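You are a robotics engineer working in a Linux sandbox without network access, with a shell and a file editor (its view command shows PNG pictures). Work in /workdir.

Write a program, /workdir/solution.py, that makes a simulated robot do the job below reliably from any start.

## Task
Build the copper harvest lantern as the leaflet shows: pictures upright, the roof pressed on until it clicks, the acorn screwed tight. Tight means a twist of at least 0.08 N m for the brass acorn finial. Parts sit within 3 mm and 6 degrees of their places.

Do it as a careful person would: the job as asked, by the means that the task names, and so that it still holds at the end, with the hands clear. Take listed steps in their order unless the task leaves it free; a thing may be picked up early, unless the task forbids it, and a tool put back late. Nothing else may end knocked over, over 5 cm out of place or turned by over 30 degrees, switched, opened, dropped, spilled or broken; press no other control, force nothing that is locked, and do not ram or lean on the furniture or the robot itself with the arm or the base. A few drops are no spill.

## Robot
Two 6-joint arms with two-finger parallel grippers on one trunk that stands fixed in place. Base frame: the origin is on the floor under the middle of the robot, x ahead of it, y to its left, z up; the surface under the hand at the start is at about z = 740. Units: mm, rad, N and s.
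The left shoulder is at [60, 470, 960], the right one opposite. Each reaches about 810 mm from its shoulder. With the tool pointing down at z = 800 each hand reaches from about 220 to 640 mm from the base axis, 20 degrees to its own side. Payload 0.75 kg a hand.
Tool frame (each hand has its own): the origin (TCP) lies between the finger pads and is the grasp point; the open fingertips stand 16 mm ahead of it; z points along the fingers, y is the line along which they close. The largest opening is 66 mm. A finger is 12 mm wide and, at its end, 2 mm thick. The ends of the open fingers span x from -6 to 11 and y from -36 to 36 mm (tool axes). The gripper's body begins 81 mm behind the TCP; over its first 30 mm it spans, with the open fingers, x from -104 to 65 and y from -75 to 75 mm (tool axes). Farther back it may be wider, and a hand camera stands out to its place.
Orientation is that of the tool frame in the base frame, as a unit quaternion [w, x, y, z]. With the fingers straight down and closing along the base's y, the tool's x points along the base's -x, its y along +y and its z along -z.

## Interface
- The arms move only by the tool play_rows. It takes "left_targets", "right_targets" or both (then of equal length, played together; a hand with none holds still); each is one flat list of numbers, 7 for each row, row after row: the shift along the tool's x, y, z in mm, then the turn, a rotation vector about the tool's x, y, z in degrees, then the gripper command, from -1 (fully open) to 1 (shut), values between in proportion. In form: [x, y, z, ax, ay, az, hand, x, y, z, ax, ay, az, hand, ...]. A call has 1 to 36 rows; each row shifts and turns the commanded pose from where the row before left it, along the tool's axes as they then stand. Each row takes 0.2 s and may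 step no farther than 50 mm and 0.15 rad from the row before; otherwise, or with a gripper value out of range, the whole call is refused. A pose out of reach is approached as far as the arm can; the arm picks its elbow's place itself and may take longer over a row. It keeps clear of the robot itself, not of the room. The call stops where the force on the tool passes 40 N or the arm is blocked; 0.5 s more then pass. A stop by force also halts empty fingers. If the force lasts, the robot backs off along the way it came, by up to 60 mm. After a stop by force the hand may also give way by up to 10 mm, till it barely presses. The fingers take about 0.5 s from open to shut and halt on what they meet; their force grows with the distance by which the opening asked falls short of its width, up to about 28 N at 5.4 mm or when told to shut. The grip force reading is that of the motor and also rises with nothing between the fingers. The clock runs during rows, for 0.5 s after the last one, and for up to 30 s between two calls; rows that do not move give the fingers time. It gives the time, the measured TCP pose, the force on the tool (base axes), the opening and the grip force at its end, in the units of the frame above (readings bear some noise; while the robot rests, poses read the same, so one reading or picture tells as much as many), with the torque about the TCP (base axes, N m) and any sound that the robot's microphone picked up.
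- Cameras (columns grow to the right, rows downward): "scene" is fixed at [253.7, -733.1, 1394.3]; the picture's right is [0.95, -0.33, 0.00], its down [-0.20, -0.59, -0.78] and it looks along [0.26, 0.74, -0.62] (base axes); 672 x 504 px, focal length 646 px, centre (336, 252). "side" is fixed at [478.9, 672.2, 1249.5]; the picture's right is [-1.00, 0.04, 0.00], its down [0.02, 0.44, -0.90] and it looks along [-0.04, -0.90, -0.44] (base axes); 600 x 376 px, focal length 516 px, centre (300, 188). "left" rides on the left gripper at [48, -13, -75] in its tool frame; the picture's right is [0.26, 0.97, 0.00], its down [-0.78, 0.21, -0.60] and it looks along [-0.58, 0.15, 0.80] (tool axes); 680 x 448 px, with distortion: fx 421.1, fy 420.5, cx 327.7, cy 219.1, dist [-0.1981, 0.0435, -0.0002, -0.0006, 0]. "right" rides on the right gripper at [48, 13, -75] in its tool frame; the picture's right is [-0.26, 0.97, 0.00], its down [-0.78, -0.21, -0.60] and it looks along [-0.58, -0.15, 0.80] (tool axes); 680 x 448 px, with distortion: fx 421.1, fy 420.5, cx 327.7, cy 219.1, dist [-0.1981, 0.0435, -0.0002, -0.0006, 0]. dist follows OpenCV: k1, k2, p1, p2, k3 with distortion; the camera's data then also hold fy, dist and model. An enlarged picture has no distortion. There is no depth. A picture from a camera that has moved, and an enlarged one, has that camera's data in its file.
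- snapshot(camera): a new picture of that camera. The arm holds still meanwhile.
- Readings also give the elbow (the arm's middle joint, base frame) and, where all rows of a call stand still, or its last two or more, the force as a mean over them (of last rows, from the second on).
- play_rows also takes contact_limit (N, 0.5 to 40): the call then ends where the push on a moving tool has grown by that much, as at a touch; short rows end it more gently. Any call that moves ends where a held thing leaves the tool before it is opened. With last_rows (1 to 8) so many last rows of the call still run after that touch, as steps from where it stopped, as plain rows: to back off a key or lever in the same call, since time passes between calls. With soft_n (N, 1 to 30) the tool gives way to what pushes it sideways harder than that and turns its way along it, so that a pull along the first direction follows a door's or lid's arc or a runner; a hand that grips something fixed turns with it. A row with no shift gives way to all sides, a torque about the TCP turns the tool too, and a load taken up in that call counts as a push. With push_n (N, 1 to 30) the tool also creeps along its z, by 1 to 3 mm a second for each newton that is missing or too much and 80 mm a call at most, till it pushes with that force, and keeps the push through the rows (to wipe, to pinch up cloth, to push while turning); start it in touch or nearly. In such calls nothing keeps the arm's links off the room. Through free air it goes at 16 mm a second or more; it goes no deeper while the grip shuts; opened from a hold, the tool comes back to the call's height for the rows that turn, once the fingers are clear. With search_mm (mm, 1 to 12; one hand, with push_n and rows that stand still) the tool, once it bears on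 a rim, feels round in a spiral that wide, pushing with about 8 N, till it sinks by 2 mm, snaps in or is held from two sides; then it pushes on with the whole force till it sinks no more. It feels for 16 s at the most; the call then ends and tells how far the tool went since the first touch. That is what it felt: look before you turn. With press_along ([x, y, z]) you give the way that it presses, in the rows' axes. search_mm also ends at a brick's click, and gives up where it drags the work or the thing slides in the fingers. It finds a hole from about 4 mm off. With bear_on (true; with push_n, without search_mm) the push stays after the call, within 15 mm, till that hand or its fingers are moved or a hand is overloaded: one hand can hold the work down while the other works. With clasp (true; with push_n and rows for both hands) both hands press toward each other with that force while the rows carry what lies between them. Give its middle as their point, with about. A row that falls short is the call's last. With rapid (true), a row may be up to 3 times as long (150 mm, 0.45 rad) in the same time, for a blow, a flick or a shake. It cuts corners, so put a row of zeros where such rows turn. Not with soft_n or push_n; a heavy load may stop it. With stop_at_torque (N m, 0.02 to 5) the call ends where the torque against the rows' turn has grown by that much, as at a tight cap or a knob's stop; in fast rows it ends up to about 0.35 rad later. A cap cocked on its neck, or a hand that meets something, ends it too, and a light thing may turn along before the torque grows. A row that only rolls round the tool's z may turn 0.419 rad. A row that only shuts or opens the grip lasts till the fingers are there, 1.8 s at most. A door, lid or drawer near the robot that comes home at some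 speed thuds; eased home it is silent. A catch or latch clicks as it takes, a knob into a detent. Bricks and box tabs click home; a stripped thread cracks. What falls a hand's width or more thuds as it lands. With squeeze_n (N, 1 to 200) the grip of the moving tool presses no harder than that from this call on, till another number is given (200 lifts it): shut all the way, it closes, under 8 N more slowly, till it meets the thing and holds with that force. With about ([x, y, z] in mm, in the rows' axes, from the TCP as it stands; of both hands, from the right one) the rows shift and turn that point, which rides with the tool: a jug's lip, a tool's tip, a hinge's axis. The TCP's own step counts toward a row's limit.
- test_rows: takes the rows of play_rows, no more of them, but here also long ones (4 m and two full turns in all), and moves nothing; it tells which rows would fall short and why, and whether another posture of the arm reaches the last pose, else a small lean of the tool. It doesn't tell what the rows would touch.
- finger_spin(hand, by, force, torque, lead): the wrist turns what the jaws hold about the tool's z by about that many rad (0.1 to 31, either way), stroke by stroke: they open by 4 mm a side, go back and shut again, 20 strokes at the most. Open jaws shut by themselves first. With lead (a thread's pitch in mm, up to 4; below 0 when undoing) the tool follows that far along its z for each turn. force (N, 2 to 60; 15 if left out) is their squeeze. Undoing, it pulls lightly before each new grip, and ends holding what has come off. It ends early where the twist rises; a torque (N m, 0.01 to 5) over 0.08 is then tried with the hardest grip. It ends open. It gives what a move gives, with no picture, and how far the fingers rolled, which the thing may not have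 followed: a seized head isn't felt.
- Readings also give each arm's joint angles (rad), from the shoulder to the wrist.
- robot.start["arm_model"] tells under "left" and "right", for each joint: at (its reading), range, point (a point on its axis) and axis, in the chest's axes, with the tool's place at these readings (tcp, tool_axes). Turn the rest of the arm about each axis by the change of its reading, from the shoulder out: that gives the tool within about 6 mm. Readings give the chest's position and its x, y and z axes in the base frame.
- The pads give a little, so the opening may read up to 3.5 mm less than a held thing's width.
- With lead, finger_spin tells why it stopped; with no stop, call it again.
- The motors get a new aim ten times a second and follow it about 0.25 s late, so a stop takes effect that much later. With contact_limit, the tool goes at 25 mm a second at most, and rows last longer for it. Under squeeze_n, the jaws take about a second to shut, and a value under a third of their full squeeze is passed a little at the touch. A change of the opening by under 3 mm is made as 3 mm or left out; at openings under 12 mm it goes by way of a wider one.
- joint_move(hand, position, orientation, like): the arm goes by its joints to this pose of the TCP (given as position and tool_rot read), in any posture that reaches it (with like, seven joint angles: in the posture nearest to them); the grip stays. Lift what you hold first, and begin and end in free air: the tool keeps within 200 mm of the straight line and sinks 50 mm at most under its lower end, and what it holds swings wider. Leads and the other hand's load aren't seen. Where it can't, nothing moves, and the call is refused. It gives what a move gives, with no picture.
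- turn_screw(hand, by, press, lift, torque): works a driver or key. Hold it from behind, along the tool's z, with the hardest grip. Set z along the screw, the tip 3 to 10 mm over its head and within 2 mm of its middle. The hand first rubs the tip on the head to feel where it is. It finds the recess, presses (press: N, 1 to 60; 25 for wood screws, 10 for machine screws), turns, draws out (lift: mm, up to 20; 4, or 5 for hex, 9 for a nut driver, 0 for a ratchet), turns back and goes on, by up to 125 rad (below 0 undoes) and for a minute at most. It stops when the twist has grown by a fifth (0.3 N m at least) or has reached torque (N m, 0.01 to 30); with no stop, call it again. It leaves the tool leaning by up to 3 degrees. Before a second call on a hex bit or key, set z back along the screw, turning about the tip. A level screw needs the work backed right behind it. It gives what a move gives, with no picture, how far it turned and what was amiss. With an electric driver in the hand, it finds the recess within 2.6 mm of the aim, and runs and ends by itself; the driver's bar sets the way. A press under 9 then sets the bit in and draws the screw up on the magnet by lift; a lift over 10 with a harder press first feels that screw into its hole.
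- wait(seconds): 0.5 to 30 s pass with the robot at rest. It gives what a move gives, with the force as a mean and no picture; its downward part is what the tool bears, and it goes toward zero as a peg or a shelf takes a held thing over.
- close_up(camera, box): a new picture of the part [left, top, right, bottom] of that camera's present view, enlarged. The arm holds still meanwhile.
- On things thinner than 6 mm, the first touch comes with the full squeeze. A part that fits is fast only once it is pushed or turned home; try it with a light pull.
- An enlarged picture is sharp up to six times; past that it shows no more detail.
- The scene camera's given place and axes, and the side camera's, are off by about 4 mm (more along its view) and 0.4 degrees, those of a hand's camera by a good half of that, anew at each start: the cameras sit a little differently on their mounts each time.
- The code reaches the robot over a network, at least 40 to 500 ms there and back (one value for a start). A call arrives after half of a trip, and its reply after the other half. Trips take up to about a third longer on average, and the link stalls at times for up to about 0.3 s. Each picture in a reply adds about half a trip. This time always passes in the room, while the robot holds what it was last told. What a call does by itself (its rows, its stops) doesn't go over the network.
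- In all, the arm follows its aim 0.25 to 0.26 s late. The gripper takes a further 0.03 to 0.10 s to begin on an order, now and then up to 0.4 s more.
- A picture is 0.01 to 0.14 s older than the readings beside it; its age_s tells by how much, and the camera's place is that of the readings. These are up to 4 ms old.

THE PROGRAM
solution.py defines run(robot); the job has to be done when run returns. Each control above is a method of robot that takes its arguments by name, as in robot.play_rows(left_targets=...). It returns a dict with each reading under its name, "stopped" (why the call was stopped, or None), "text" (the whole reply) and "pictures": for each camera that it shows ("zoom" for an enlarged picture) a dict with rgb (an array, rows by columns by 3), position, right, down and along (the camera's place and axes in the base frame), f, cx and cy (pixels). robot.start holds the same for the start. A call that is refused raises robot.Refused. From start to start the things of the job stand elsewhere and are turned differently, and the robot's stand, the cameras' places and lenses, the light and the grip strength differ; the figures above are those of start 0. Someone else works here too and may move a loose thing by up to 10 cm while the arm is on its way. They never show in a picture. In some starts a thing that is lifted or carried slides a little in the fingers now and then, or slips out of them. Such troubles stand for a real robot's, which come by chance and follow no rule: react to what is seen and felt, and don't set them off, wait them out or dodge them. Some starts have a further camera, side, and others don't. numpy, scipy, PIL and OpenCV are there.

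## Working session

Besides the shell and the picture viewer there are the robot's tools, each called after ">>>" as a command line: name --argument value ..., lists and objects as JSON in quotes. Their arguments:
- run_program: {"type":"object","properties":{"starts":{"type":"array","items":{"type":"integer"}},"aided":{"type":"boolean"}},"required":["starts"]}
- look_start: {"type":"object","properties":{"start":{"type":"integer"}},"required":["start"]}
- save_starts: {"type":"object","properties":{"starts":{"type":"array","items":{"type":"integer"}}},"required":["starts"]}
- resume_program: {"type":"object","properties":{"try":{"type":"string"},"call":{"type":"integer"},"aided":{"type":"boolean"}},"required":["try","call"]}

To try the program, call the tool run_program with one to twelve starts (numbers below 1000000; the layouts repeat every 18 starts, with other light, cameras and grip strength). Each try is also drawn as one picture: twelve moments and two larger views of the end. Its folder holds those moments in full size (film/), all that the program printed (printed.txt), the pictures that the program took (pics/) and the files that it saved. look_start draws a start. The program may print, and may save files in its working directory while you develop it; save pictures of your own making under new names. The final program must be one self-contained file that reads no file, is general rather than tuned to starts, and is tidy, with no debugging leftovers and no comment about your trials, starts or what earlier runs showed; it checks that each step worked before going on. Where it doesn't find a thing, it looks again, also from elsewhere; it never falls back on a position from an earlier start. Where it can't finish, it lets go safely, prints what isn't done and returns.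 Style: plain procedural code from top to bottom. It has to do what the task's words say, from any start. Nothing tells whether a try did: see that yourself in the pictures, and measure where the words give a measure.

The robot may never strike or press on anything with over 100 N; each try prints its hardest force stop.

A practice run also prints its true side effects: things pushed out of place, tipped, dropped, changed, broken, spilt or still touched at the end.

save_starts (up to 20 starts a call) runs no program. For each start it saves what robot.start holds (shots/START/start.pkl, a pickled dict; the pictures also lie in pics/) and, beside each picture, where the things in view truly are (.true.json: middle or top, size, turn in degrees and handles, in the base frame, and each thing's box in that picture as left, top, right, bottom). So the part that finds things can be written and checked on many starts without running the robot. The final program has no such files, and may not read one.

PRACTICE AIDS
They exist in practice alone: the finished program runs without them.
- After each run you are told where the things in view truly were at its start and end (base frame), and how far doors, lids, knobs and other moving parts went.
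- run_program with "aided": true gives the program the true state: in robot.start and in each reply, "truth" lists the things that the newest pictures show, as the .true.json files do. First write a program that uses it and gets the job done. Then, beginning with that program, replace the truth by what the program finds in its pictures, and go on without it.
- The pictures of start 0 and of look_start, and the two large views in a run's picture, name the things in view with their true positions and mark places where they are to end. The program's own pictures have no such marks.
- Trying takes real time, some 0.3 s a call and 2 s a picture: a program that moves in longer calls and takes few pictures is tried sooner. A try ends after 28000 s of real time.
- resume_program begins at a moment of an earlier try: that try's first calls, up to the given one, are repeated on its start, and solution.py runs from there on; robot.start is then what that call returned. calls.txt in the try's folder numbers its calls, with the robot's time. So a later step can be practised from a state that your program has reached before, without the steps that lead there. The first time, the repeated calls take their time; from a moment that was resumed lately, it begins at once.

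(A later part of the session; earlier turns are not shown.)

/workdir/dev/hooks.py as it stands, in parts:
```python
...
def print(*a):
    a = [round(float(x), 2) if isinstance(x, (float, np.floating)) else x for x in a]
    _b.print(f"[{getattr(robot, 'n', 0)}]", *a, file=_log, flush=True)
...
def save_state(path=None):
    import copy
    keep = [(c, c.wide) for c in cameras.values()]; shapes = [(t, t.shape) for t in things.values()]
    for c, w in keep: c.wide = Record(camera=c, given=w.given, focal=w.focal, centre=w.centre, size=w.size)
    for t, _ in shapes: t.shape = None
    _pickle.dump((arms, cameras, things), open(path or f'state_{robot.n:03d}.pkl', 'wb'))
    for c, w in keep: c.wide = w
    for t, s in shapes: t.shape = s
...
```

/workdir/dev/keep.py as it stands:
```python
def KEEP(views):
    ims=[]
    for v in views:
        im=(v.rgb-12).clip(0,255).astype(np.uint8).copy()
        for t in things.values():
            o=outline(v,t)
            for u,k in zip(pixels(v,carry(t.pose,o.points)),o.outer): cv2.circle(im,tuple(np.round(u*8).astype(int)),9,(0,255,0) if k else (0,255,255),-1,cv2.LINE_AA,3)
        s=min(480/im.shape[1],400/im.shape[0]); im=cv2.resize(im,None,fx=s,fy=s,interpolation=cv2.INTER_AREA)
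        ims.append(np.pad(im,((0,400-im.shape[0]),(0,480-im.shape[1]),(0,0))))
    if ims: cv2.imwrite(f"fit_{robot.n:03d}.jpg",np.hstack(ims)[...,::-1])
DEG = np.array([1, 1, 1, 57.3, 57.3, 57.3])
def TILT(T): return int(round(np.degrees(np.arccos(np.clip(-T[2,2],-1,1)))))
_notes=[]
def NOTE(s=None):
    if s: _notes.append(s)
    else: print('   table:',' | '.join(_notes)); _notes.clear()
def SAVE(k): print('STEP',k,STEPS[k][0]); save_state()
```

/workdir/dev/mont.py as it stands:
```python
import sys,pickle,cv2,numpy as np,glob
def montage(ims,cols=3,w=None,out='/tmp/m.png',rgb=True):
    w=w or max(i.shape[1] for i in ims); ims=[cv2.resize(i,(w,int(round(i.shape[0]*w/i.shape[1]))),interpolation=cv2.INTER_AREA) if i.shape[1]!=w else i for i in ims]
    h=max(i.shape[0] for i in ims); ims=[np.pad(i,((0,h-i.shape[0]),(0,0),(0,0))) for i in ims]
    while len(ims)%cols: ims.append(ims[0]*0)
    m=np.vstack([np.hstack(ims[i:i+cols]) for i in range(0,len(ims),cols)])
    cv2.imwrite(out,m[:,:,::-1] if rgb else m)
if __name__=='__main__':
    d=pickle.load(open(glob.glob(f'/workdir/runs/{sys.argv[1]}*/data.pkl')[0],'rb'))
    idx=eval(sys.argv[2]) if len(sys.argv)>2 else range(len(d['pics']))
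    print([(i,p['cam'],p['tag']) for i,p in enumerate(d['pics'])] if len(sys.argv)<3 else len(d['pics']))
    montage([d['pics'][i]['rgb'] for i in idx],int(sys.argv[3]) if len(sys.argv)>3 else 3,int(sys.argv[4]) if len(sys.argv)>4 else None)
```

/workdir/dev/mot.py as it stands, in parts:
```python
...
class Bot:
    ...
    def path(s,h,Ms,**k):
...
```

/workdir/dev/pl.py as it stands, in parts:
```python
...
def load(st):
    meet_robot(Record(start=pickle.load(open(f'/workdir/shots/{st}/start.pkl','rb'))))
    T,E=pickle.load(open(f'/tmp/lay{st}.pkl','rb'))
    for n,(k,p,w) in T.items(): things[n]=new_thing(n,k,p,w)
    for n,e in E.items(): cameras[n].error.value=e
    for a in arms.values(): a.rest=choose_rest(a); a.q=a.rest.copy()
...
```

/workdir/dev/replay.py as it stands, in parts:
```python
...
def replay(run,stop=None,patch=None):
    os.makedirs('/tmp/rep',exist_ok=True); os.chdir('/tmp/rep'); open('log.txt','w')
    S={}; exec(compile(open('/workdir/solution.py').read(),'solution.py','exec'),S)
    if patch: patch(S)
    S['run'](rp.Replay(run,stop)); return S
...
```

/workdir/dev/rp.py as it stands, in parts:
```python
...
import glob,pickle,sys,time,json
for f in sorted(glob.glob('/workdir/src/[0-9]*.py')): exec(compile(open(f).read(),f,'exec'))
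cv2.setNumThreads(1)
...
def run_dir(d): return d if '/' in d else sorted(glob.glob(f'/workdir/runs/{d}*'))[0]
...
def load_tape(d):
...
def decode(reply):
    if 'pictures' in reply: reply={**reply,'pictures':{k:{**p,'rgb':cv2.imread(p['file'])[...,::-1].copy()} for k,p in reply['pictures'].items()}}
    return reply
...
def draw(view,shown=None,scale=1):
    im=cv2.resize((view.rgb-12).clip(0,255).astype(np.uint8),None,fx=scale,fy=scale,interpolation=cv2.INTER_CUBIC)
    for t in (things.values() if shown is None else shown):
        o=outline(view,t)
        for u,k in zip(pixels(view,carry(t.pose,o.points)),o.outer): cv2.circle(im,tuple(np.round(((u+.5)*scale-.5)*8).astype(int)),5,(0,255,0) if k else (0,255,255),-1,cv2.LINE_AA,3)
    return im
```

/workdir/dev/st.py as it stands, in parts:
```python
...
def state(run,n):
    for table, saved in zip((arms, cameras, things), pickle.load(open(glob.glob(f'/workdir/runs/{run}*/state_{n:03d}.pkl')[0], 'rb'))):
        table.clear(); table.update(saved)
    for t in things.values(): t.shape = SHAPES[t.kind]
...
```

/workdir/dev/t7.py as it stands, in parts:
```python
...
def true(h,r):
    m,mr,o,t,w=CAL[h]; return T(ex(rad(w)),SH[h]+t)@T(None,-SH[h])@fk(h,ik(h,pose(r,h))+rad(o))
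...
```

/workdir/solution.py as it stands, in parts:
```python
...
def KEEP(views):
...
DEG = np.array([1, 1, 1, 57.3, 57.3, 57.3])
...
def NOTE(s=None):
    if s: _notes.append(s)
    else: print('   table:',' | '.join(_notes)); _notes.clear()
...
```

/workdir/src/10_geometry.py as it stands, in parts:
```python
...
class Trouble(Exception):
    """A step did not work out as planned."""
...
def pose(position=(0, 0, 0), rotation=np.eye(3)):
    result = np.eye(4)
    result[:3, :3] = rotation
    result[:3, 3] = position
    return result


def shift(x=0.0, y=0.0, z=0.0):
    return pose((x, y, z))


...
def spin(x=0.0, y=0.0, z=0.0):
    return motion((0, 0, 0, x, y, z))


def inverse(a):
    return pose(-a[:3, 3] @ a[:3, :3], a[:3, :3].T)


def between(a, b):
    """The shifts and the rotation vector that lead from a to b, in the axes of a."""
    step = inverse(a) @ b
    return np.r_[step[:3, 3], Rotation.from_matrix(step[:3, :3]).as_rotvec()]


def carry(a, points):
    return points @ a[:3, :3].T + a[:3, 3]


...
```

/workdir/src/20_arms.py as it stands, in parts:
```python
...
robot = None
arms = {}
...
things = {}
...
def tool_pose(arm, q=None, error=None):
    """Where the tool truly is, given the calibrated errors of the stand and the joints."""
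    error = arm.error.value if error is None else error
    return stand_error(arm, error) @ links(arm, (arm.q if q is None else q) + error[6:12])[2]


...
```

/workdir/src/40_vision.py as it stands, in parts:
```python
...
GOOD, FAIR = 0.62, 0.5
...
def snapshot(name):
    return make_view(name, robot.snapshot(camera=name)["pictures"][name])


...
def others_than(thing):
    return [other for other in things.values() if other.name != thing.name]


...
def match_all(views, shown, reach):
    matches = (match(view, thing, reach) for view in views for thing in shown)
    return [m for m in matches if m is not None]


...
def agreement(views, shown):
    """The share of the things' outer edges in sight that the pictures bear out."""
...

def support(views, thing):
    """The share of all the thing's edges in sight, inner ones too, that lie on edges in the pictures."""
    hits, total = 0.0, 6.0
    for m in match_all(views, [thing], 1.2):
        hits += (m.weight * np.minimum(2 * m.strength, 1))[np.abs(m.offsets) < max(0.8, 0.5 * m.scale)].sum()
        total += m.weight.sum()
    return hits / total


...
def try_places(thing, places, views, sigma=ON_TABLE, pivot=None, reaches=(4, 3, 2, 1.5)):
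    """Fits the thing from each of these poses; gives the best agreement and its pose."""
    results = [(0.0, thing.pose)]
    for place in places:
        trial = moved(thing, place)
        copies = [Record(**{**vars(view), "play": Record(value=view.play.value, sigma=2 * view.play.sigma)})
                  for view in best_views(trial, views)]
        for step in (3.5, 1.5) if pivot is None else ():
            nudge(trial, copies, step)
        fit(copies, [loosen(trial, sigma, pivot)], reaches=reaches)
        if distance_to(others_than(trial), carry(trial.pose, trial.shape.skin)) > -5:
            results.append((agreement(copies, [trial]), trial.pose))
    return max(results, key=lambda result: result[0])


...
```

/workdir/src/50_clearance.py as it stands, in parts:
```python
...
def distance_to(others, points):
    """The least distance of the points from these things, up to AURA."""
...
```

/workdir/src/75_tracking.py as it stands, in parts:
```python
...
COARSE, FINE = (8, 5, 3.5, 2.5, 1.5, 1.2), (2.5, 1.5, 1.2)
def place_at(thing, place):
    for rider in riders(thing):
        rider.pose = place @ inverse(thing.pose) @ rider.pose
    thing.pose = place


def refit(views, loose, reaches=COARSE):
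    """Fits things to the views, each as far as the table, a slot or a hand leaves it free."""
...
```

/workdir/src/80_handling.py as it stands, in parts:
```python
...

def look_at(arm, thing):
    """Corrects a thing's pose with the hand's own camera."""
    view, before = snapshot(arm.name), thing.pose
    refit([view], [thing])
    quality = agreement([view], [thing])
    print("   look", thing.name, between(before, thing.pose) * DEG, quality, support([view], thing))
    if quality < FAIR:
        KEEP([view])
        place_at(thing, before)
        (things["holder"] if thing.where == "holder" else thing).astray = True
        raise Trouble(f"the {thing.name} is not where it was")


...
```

View /tmp/m.png

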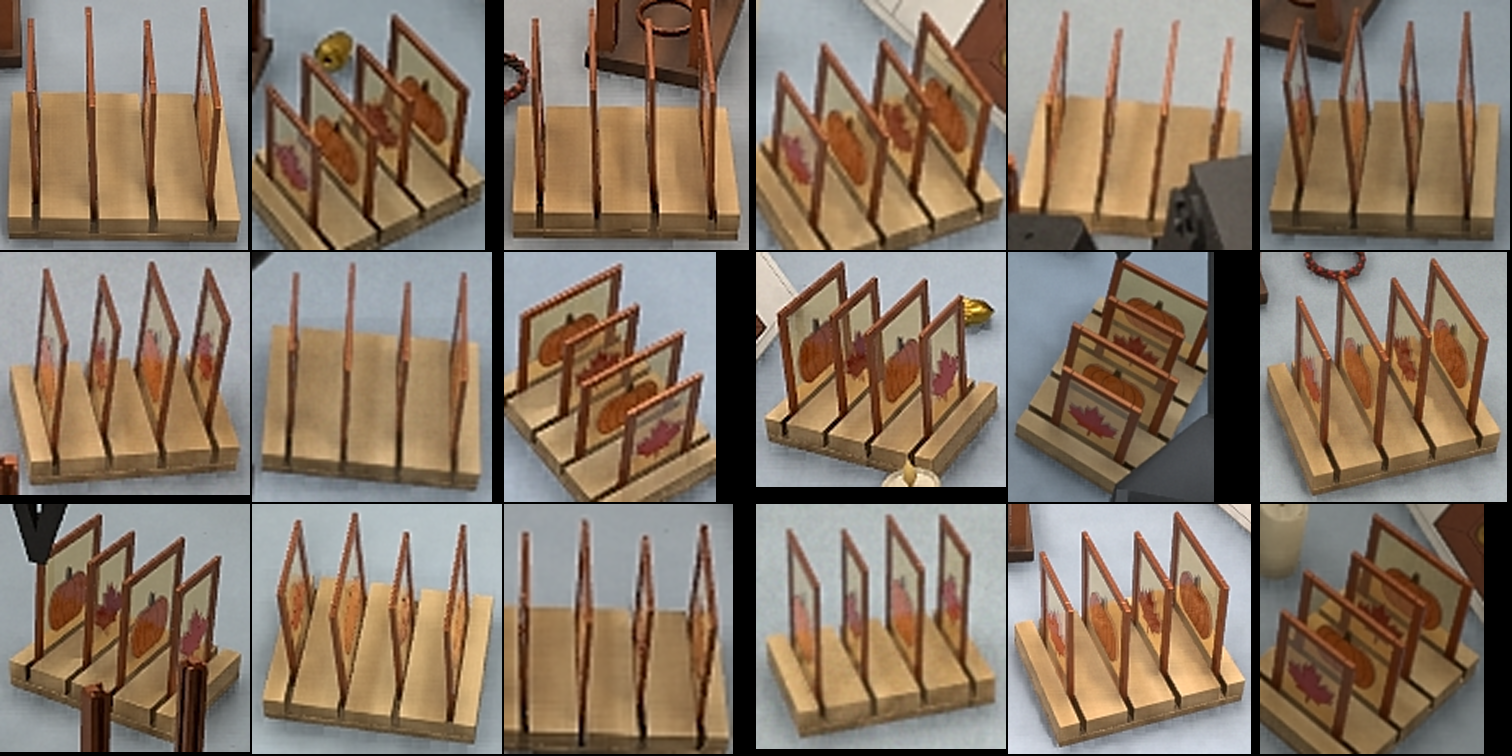

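```bash
cd /workdir; python3 - <<'E'
import json,glob
s=set()
for st in range(18):
    for f in glob.glob(f'/workdir/shots/{st}/pics/*.true.json'):
        t=json.load(open(f)); 
        for i in (t if isinstance(t,list) else t['things']): s.add((i['name'],i.get('tilt')))
print(sorted(s,key=str))
E
python3 - <<'E'
import re
def sub(f,a,b,n=1):
    s=open('/workdir/src/'+f).read(); assert s.count(a)>=1,(f,a); open('/workdir/src/'+f,'w').write(s.replace(a,b) if n==0 else s.replace(a,b,n))
sub('40_vision.py','''def support(views, thing):
    """The share of all the thing's edges in sight, inner ones too, that lie on edges in the pictures."""
    hits, total = 0.0, 6.0
    for m in match_all(views, [thing], 1.2):
        hits += (m.weight * np.minimum(2 * m.strength, 1))[np.abs(m.offsets) < max(0.8, 0.5 * m.scale)].sum()
        total += m.weight.sum()
    return hits / total
''','''def evidence(views, thing):
    """How many of the thing's edge points, inner ones too, lie on edges in the views, and how many show."""
    hits, total = 0.0, 6.0
    for m in match_all(views, [thing], 1.2):
        hits += (m.weight * np.minimum(2 * m.strength, 1))[np.abs(m.offsets) < max(0.8, 0.5 * m.scale)].sum()
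        total += m.weight.sum()
    return hits, total


def support(views, thing):
    hits, total = evidence(views, thing)
    return hits / total
''')
sub('40_vision.py','''    results = [(0.0, thing.pose)]
''','''    results = [(0.0, thing.pose)]
    apart = [other for other in others_than(thing) if other.where == "table"]
''')
sub('40_vision.py','distance_to(others_than(trial), carry(trial.pose, trial.shape.skin)) > -5','distance_to(apart, carry(trial.pose, trial.shape.skin)) > -5')
E
cat >> dev/hooks.py <<'E'
_make_view = make_view
def make_view(name, picture):
    v = _make_view(name, picture); v.n = getattr(robot, 'n', 0); return v
E
cat >> dev/keep.py <<'E'
def CASE(kind, views, *names):
    save_state(f'state_{robot.n:03d}.pkl'); open('cases.txt','a').write(repr((kind, robot.n, [v.n for v in views], names))+'\n')
E
grep -n "apart" src/*.py
```

```text
[('brass acorn finial', 97), ('copper lantern frame', 0), ('copper lantern roof', 0), ('narrow leaf pane', 2), ('pane holder', 0), ('red berry ring', 0), ('slim flameless candle', 0), ('wide pumpkin pane', 2)]
src/20_arms.py:156:    """Joint readings along the straight way in joint space, at most pace mm apart."""
src/40_vision.py:368:    apart = [other for other in others_than(thing) if other.where == "table"]
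src/40_vision.py:376:        if distance_to(apart, carry(trial.pose, trial.shape.skin)) > -5:
```

```bash
cd /workdir; cp solution.py /tmp/sol_025.py; cat > dev/cases_old.py <<'E'
import sys,os; sys.path.insert(0,'/workdir/dev')
import rp, replay
run=sys.argv[1]; d=rp.run_dir(run); open(d+'/cases.txt','w')
def patch(S):
    mv,ml,la=S['make_view'],S['measure_load'],S['look_at']
    def make_view(name,p):
        v=mv(name,p); v.n=S['robot'].n if S['robot'] else 0; return v
    def measure_load(arm,views,base=None):
        n=S['robot'].n; S['save_state'](f'{d}/state_{n:03d}.pkl'); open(d+'/cases.txt','a').write(repr(('load',n,[v.n for v in views],(arm.name,base and base.name)))+'\n'); return ml(arm,views,base)
    def look_at(arm,thing):
        n=S['robot'].n; S['save_state'](f'{d}/state_{n:03d}.pkl'); open(d+'/cases.txt','a').write(repr(('look',n,[n+1],(arm.name,thing.name)))+'\n'); return la(arm,thing)
    S.update(make_view=make_view,measure_load=measure_load,look_at=look_at,KEEP=lambda v:None)
replay.replay(run,int(sys.argv[2]),patch)
E
(python3 dev/cases_old.py 025_start1 520 &  python3 dev/cases_old.py 025_start2 950; wait); wc -l runs/025_start*/cases.txt
```

```text
CRASH End('end of tape')
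CRASH End('end of tape')
  47 runs/025_start1/cases.txt
  50 runs/025_start2/cases.txt
  97 total
```

```bash
cd /workdir; cat > dev/ed.py <<'E'
def sub(f,a,b):
    import glob
    f=glob.glob(f'/workdir/src/{f}*')[0]; s=open(f).read(); assert s.count(a)==1,(f,s.count(a),a); open(f,'w').write(s.replace(a,b))
def func(f,name,new):
    """replace top-level function"""
    import glob,re
    f=glob.glob(f'/workdir/src/{f}*')[0]; s=open(f).read()
    m=re.search(rf'^def {name}\(.*?(?=^\S|\Z)',s[:],re.S|re.M)
    # body ends at the next top-level statement
    start=m.start(); rest=s[start:]; lines=rest.split('\n'); k=1
    while k<len(lines) and (not lines[k] or lines[k][0] in ' )'): k+=1
    end=start+len('\n'.join(lines[:k]))+(1 if k<len(lines) else 0)
    open(f,'w').write(s[:start]+(new.strip('\n')+'\n\n\n' if new.strip() else '')+s[end:])
E
python3 - <<'E'
import sys; sys.path.insert(0,'/workdir/dev')
from ed import *
sub('40','''    apart = [other for other in others_than(thing) if other.where == "table"]
''','''    apart = [other for other in others_than(thing) if other.where == "table" and not other.astray and pivot is None]
''')
func('75','measure_load','''
def best_fit(views, thing, steps):
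    """Fits a thing to the views and, unless that is good, tries again from each of these steps away."""
    start = thing.pose
    refit(views, [thing], FINE)
    hits, total = evidence(views, thing)
    trials = [(1.05 * hits, thing.pose)]
    for step in steps if hits < 0.78 * total else ():
        place_at(thing, step @ start)
        refit(views, [thing], FINE)
        trials.append((evidence(views, thing)[0], thing.pose))
    place_at(thing, max(trials, key=lambda trial: trial[0])[1])


def locate(views, thing):
    """Corrects the pose of a thing at rest, which may be a centimetre off."""
    start = thing.pose
    refit(views, [thing])
    rough = thing.pose @ inverse(start)
    place_at(thing, start)
    if thing.where == "holder":
        steps = [pose(way * start[:3, 0]) for way in (3, -3, 6, -6, 9, -9, 12, -12)]
    else:
        steps = [shift(x, y) @ rough for x, y in ((3, 0), (-3, 0), (0, 3), (0, -3))]
    best_fit(views, thing, [rough] + steps)


def measure_load(arm, views, base=None):
    """Measures how a thing lies in the fingers, where it may have slid, and where its base is."""
    CASE("load", views, arm.name, base and base.name)
    thing, tool, start = arm.load, tool_pose(arm), arm.load.pose
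    if base is not None:
        before = base.pose
        refit(views, [base], FINE)
        if support(views, base) < 0.6:
            locate(views, base)
        print("   base", between(before, base.pose) * DEG, support(views, base))
        expect_seen(views, base)
    turns = [tool @ spin(y=turn) @ inverse(tool) for turn in (0, 0.07, -0.07, 0.16, -0.16)]
    best_fit(views, thing, [shift(z=-down) @ turn for down in (0, 3, 6, 10, 15) for turn in turns][1:])
    best_fit(views, thing, [pose(way * tool[:3, 0]) for way in (3.5, -3.5, 7, -7, 10, -10)])
    refit(views, [thing] if base is None else [base, thing], FINE)
    print("   load", between(start, thing.pose) * DEG, support(views, thing), *[f"{v.camera.name} {support([v], thing):.2f}" for v in views])
    KEEP(views)


def expect_seen(views, thing):
    """Raises the alarm if the views do not bear a thing out; what carries it is then sought anew."""
    if max(agreement(views, [thing]), support(views, thing)) < FAIR:
        KEEP(views)
        things[{"holder": "holder", "lantern": "frame"}.get(thing.where, thing.name)].astray = True
        raise Trouble(f"the {thing.name} is not where it was")
''')
func('80','look_at','''
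def look_at(arm, thing):
    """Corrects a thing's pose with the hand's own camera."""
    views, before = [snapshot(arm.name)], thing.pose
    CASE("look", views, arm.name, thing.name)
    locate(views, thing)
    print("   look", thing.name, between(before, thing.pose) * DEG, agreement(views, [thing]), support(views, thing))
    expect_seen(views, thing)
''')
E
cat > dev/case.py <<'E'
"""python3 dev/case.py RUN [n...] re-measures saved cases with the present src"""
import sys; sys.path.insert(0,'/workdir/dev')
import rp; from st import *
G=rp.__dict__
G.update(DEG=np.array([1,1,1,57.3,57.3,57.3]),CASE=lambda *a:None,KEEP=lambda v:None,NOTE=lambda s=None:None)
def P(*a): print(*[round(float(x),2) if isinstance(x,(float,np.floating)) else x for x in a])
G['print']=P
def cases(run): return [eval(l) for l in open(run_dir(run)+'/cases.txt')]
_t={}
def open_case(run,c):
    if run not in _t: _t[run]=load_tape(run)
    state(run,c[1]); views=[]
    for n in c[2]:
        name,kw,reply=_t[run][n]; views.append(make_view(kw['camera'],list(decode(reply)['pictures'].values())[0]))
    return views
def redo(run,c,show=False):
    views=open_case(run,c); t=time.time(); print(c[1],end=' ')
    try:
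        if c[0]=='load': measure_load(arms[c[3][0]],views,things.get(c[3][1]))
        else:
            th=things[c[3][1]]; b=th.pose; locate(views,th); P('look',th.name,between(b,th.pose)*G['DEG'],agreement(views,[th]),support(views,th),time.time()-t)
    except Trouble as e: print('TROUBLE',e)
    return views
if __name__=='__main__':
    want=[int(a) for a in sys.argv[2:]]; ims=[]
    for c in cases(sys.argv[1]):
        if not want or c[1] in want:
            vs=redo(sys.argv[1],c)
            if want: ims+=[draw(v) for v in vs]
    if ims: montage(ims)
E
cat dev/mont.py; time python3 dev/case.py 025_start1 | grep -v base | cut -c1-150 | head -60
```

```text
import sys,pickle,cv2,numpy as np,glob
def montage(ims,cols=3,w=None,out='/tmp/m.png',rgb=True):
    w=w or max(i.shape[1] for i in ims); ims=[cv2.resize(i,(w,int(round(i.shape[0]*w/i.shape[1]))),interpolation=cv2.INTER_AREA) if i.shape[1]!=w else i for i in ims]
    h=max(i.shape[0] for i in ims); ims=[np.pad(i,((0,h-i.shape[0]),(0,0),(0,0))) for i in ims]
    while len(ims)%cols: ims.append(ims[0]*0)
    m=np.vstack([np.hstack(ims[i:i+cols]) for i in range(0,len(ims),cols)])
    cv2.imwrite(out,m[:,:,::-1] if rgb else m)
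if __name__=='__main__':
    d=pickle.load(open(glob.glob(f'/workdir/runs/{sys.argv[1]}*/data.pkl')[0],'rb'))
    idx=eval(sys.argv[2]) if len(sys.argv)>2 else range(len(d['pics']))
    print([(i,p['cam'],p['tag']) for i,p in enumerate(d['pics'])] if len(sys.argv)<3 else len(d['pics']))
    montage([d['pics'][i]['rgb'] for i in idx],int(sys.argv[3]) if len(sys.argv)>3 else 3,int(sys.argv[4]) if len(sys.argv)>4 else None)
36 look frame [ 0.83 -0.14  0.13 -0.02 -0.   -0.01] 0.83 0.73 0.19
55 look frame [-0.45 -0.98  0.27 -0.01  0.02  1.08] 0.84 0.65 0.18
58 look frame [-1.26  1.23  0.06 -0.02  0.04  0.02] 0.89 0.74 0.15
78 look frame [-1.16 -1.14  0.2  -0.04  0.03 -1.49] 0.89 0.77 0.15
80 look frame [ 0.01  0.03  0.07 -0.01  0.   -0.  ] 0.9 0.76 0.15
94 look frame [-0.38 -0.96  0.14 -0.    0.02 -0.74] 0.86 0.74 0.13
96 look frame [-0.32  0.12  0.02  0.02 -0.   -0.01] 0.88 0.75 0.15
110 look frame [-1.21 -0.88  0.04 -0.02  0.   -0.89] 0.91 0.76 0.14
112 look frame [ 0.06  0.08 -0.    0.01 -0.01  0.01] 0.9 0.76 0.14
125 look frame [-0.52 -0.36  0.07 -0.02  0.   -0.53] 0.89 0.77 0.15
127 look frame [-0.05  0.06  0.05  0.01  0.01  0.01] 0.87 0.76 0.15
143 look frame [-0.64 -0.41  0.03  0.01  0.   -0.36] 0.91 0.77 0.15
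145 look frame [ 0.23 -0.03 -0.   -0.   -0.01 -0.03] 0.87 0.76 0.15
158 look frame [-0.51 -0.13 -0.03 -0.01  0.01 -0.02] 0.91 0.76 0.14
160 look frame [-0.05 -0.03  0.01 -0.   -0.01 -0.  ] 0.88 0.75 0.14
173 look frame [ 0.22 -0.73 -0.03  0.   -0.   -0.3 ] 0.86 0.74 0.15
183 look candle [-0.04  0.25 -0.01 -0.01  0.    0.39] 0.78 0.67 0.06
   load [-1.18 -0.82  0.89 -0.25  0.3   0.  ] 0.84 scene 0.69 right 0.52 left 0.78 side 0.88
   load [ 0.62  1.03  1.03  0.14 -0.06 -0.05] 0.73 right 0.70 left 0.69 side 0.69
   load [ 0.25 -0.63  0.04 -0.14 -0.18 -0.05] 0.73 right 0.73 left 0.70 side 0.64
239 look ring [-0.99 -0.46 -0.14 -0.    0.   -2.59] 0.83 0.52 0.09
   load [-0.9   2.52 -1.81  7.65  2.21 -0.03] 0.47 right 0.31 left 0.51 side 0.48
   load [ 0.22 -0.48  0.62 -0.92  0.05  0.01] 0.52 right 0.52 left 0.51 side 0.46
282 look second narrow pane [-0.25  0.53  0.01  0.64  0.   -0.26] 0.84 0.75 0.08
303 look holder [-3.03  3.08  0.12  0.   -0.01  0.09] 0.86 0.78 0.08
308 look first wide pane [ 7.93  0.73 -0.01  0.41  0.    0.22] 0.36 0.53 0.09
   load [ 9.4   0.48  0.03 -0.15  0.28 -0.35] 0.78 scene 0.57 right 0.74 left 0.96
   load [10.09  0.69 -0.01  0.17 -0.06 -0.1 ] 0.92 scene 0.93 right 0.72 left 0.93
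   load [13.96 -0.76  0.52 -0.32 -2.38 -0.35] 0.79 scene 0.60 right 0.76 left 0.94
   load [ 9.91  0.7  -0.26  0.32 -0.15 -0.28] 0.92 scene 0.92 right 0.78 left 0.93
   load [ 9.69  0.04  0.07  0.04  0.26 -0.3 ] 0.92 scene 0.92 right 0.83 left 0.92
   load [12.28 -0.22  0.48 -0.27 -1.61 -0.11] 0.8 scene 0.56 right 0.87 left 0.92
   load [10.54 -0.39 -0.72 -0.25 -0.32 -0.14] 0.8 scene 0.64 right 0.76 left 0.90
   load [ 9.21 -0.97 -4.03 -0.33 -0.16 -0.11] 0.72 scene 0.39 right 0.85 left 0.90
   load [ 9.13  1.07 -3.61  0.73  0.38 -0.18] 0.82 scene 0.95 right 0.79 left 0.70
   load [12.83 -0.81  0.78 -0.26 -1.71 -0.33] 0.78 scene 0.54 right 0.79 left 0.92
   load [10.17 -0.05 -3.09  0.13 -0.08 -0.01] 0.83 scene 0.94 right 0.84 left 0.70
   load [13.38 -0.36  0.04 -0.26 -2.15 -0.13] 0.82 scene 0.67 right 0.79 left 0.92
   load [ 9.86  0.16 -2.83  0.28  0.12 -0.17] 0.82 scene 0.95 right 0.79 left 0.69
   load [ 9.72 -0.57 -3.1  -0.17 -0.05 -0.04] 0.81 scene 0.96 right 0.77 left 0.68
   load [12.74 -0.93 -2.12 -0.25 -1.5  -0.61] 0.78 scene 0.72 right 0.72 left 0.82 side 0.74
   load [-0.04 -0.46 -0.04 -0.2   0.05  0.02] 0.63 scene 0.55 right 0.76 left 0.65 side 0.56
   load [ 2.87  0.38  0.12  0.03 -1.76  0.03] 0.56 scene 0.54 right 0.77 left 0.64 side 0.23
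   load [ 0.19 -0.7   0.35 -0.24  0.04  0.28] 0.63 scene 0.53 right 0.74 left 0.65 side 0.58
   load [ 0.12 -0.57  0.39 -0.32 -0.1  -0.24] 0.47 scene 0.22 right 0.78 left 0.64 side 0.28
   load [ 4.31 -1.58 -0.22 -0.26 -2.16  0.17] 0.64 scene 0.54 right 0.72 left 0.67 side 0.58
   load [ 6.77  1.48 -3.04  0.52  0.11 -0.2 ] 0.73 scene 0.75 right 0.74 left 0.73 side 0.57
real	0m40.564s
user	0m39.814s
sys	0m0.222s
```

```bash
cd /workdir; cat runs/025_start1/cases.txt | sed -n '21,36p' | tr '\n' ' '; python3 dev/case.py 025_start1 308 325 257| cut -c1-150
```

```text
('look', 239, [240], ('left', 'ring')) ('load', 257, [255, 256, 257], ('left', 'frame')) ('load', 267, [265, 266, 267], ('left', 'frame')) ('look', 282, [283], ('right', 'second narrow pane')) ('look', 303, [304], ('right', 'holder')) ('look', 308, [309], ('right', 'first wide pane')) ('load', 325, [323, 324, 325], ('right', 'frame')) ('load', 335, [333, 334, 335], ('right', 'frame')) ('load', 341, [339, 340, 341], ('right', 'frame')) ('load', 351, [349, 350, 351], ('right', 'frame')) ('load', 360, [358, 359, 360], ('right', 'frame')) ('load', 371, [369, 370, 371], ('right', 'frame')) ('load', 381, [379, 380, 381], ('right', 'frame')) ('load', 389, [387, 388, 389], ('right', 'frame')) ('load', 396, [394, 395, 396], ('right', 'frame')) ('load', 402, [400, 401, 402], ('right', 'frame')) 257    base [-0.18  0.18  0.04  0.04  0.04 -0.  ] 0.87
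   load [-0.9   2.52 -1.81  7.65  2.21 -0.03] 0.47 right 0.31 left 0.51 side 0.48
308 look first wide pane [ 7.93  0.73 -0.01  0.41  0.    0.22] 0.36 0.53 0.1
325    base [ 0.02 -0.6  -0.06 -0.03 -0.02 -0.02] 0.87
   load [ 9.4   0.48  0.03 -0.15  0.28 -0.35] 0.78 scene 0.57 right 0.74 left 0.96
```

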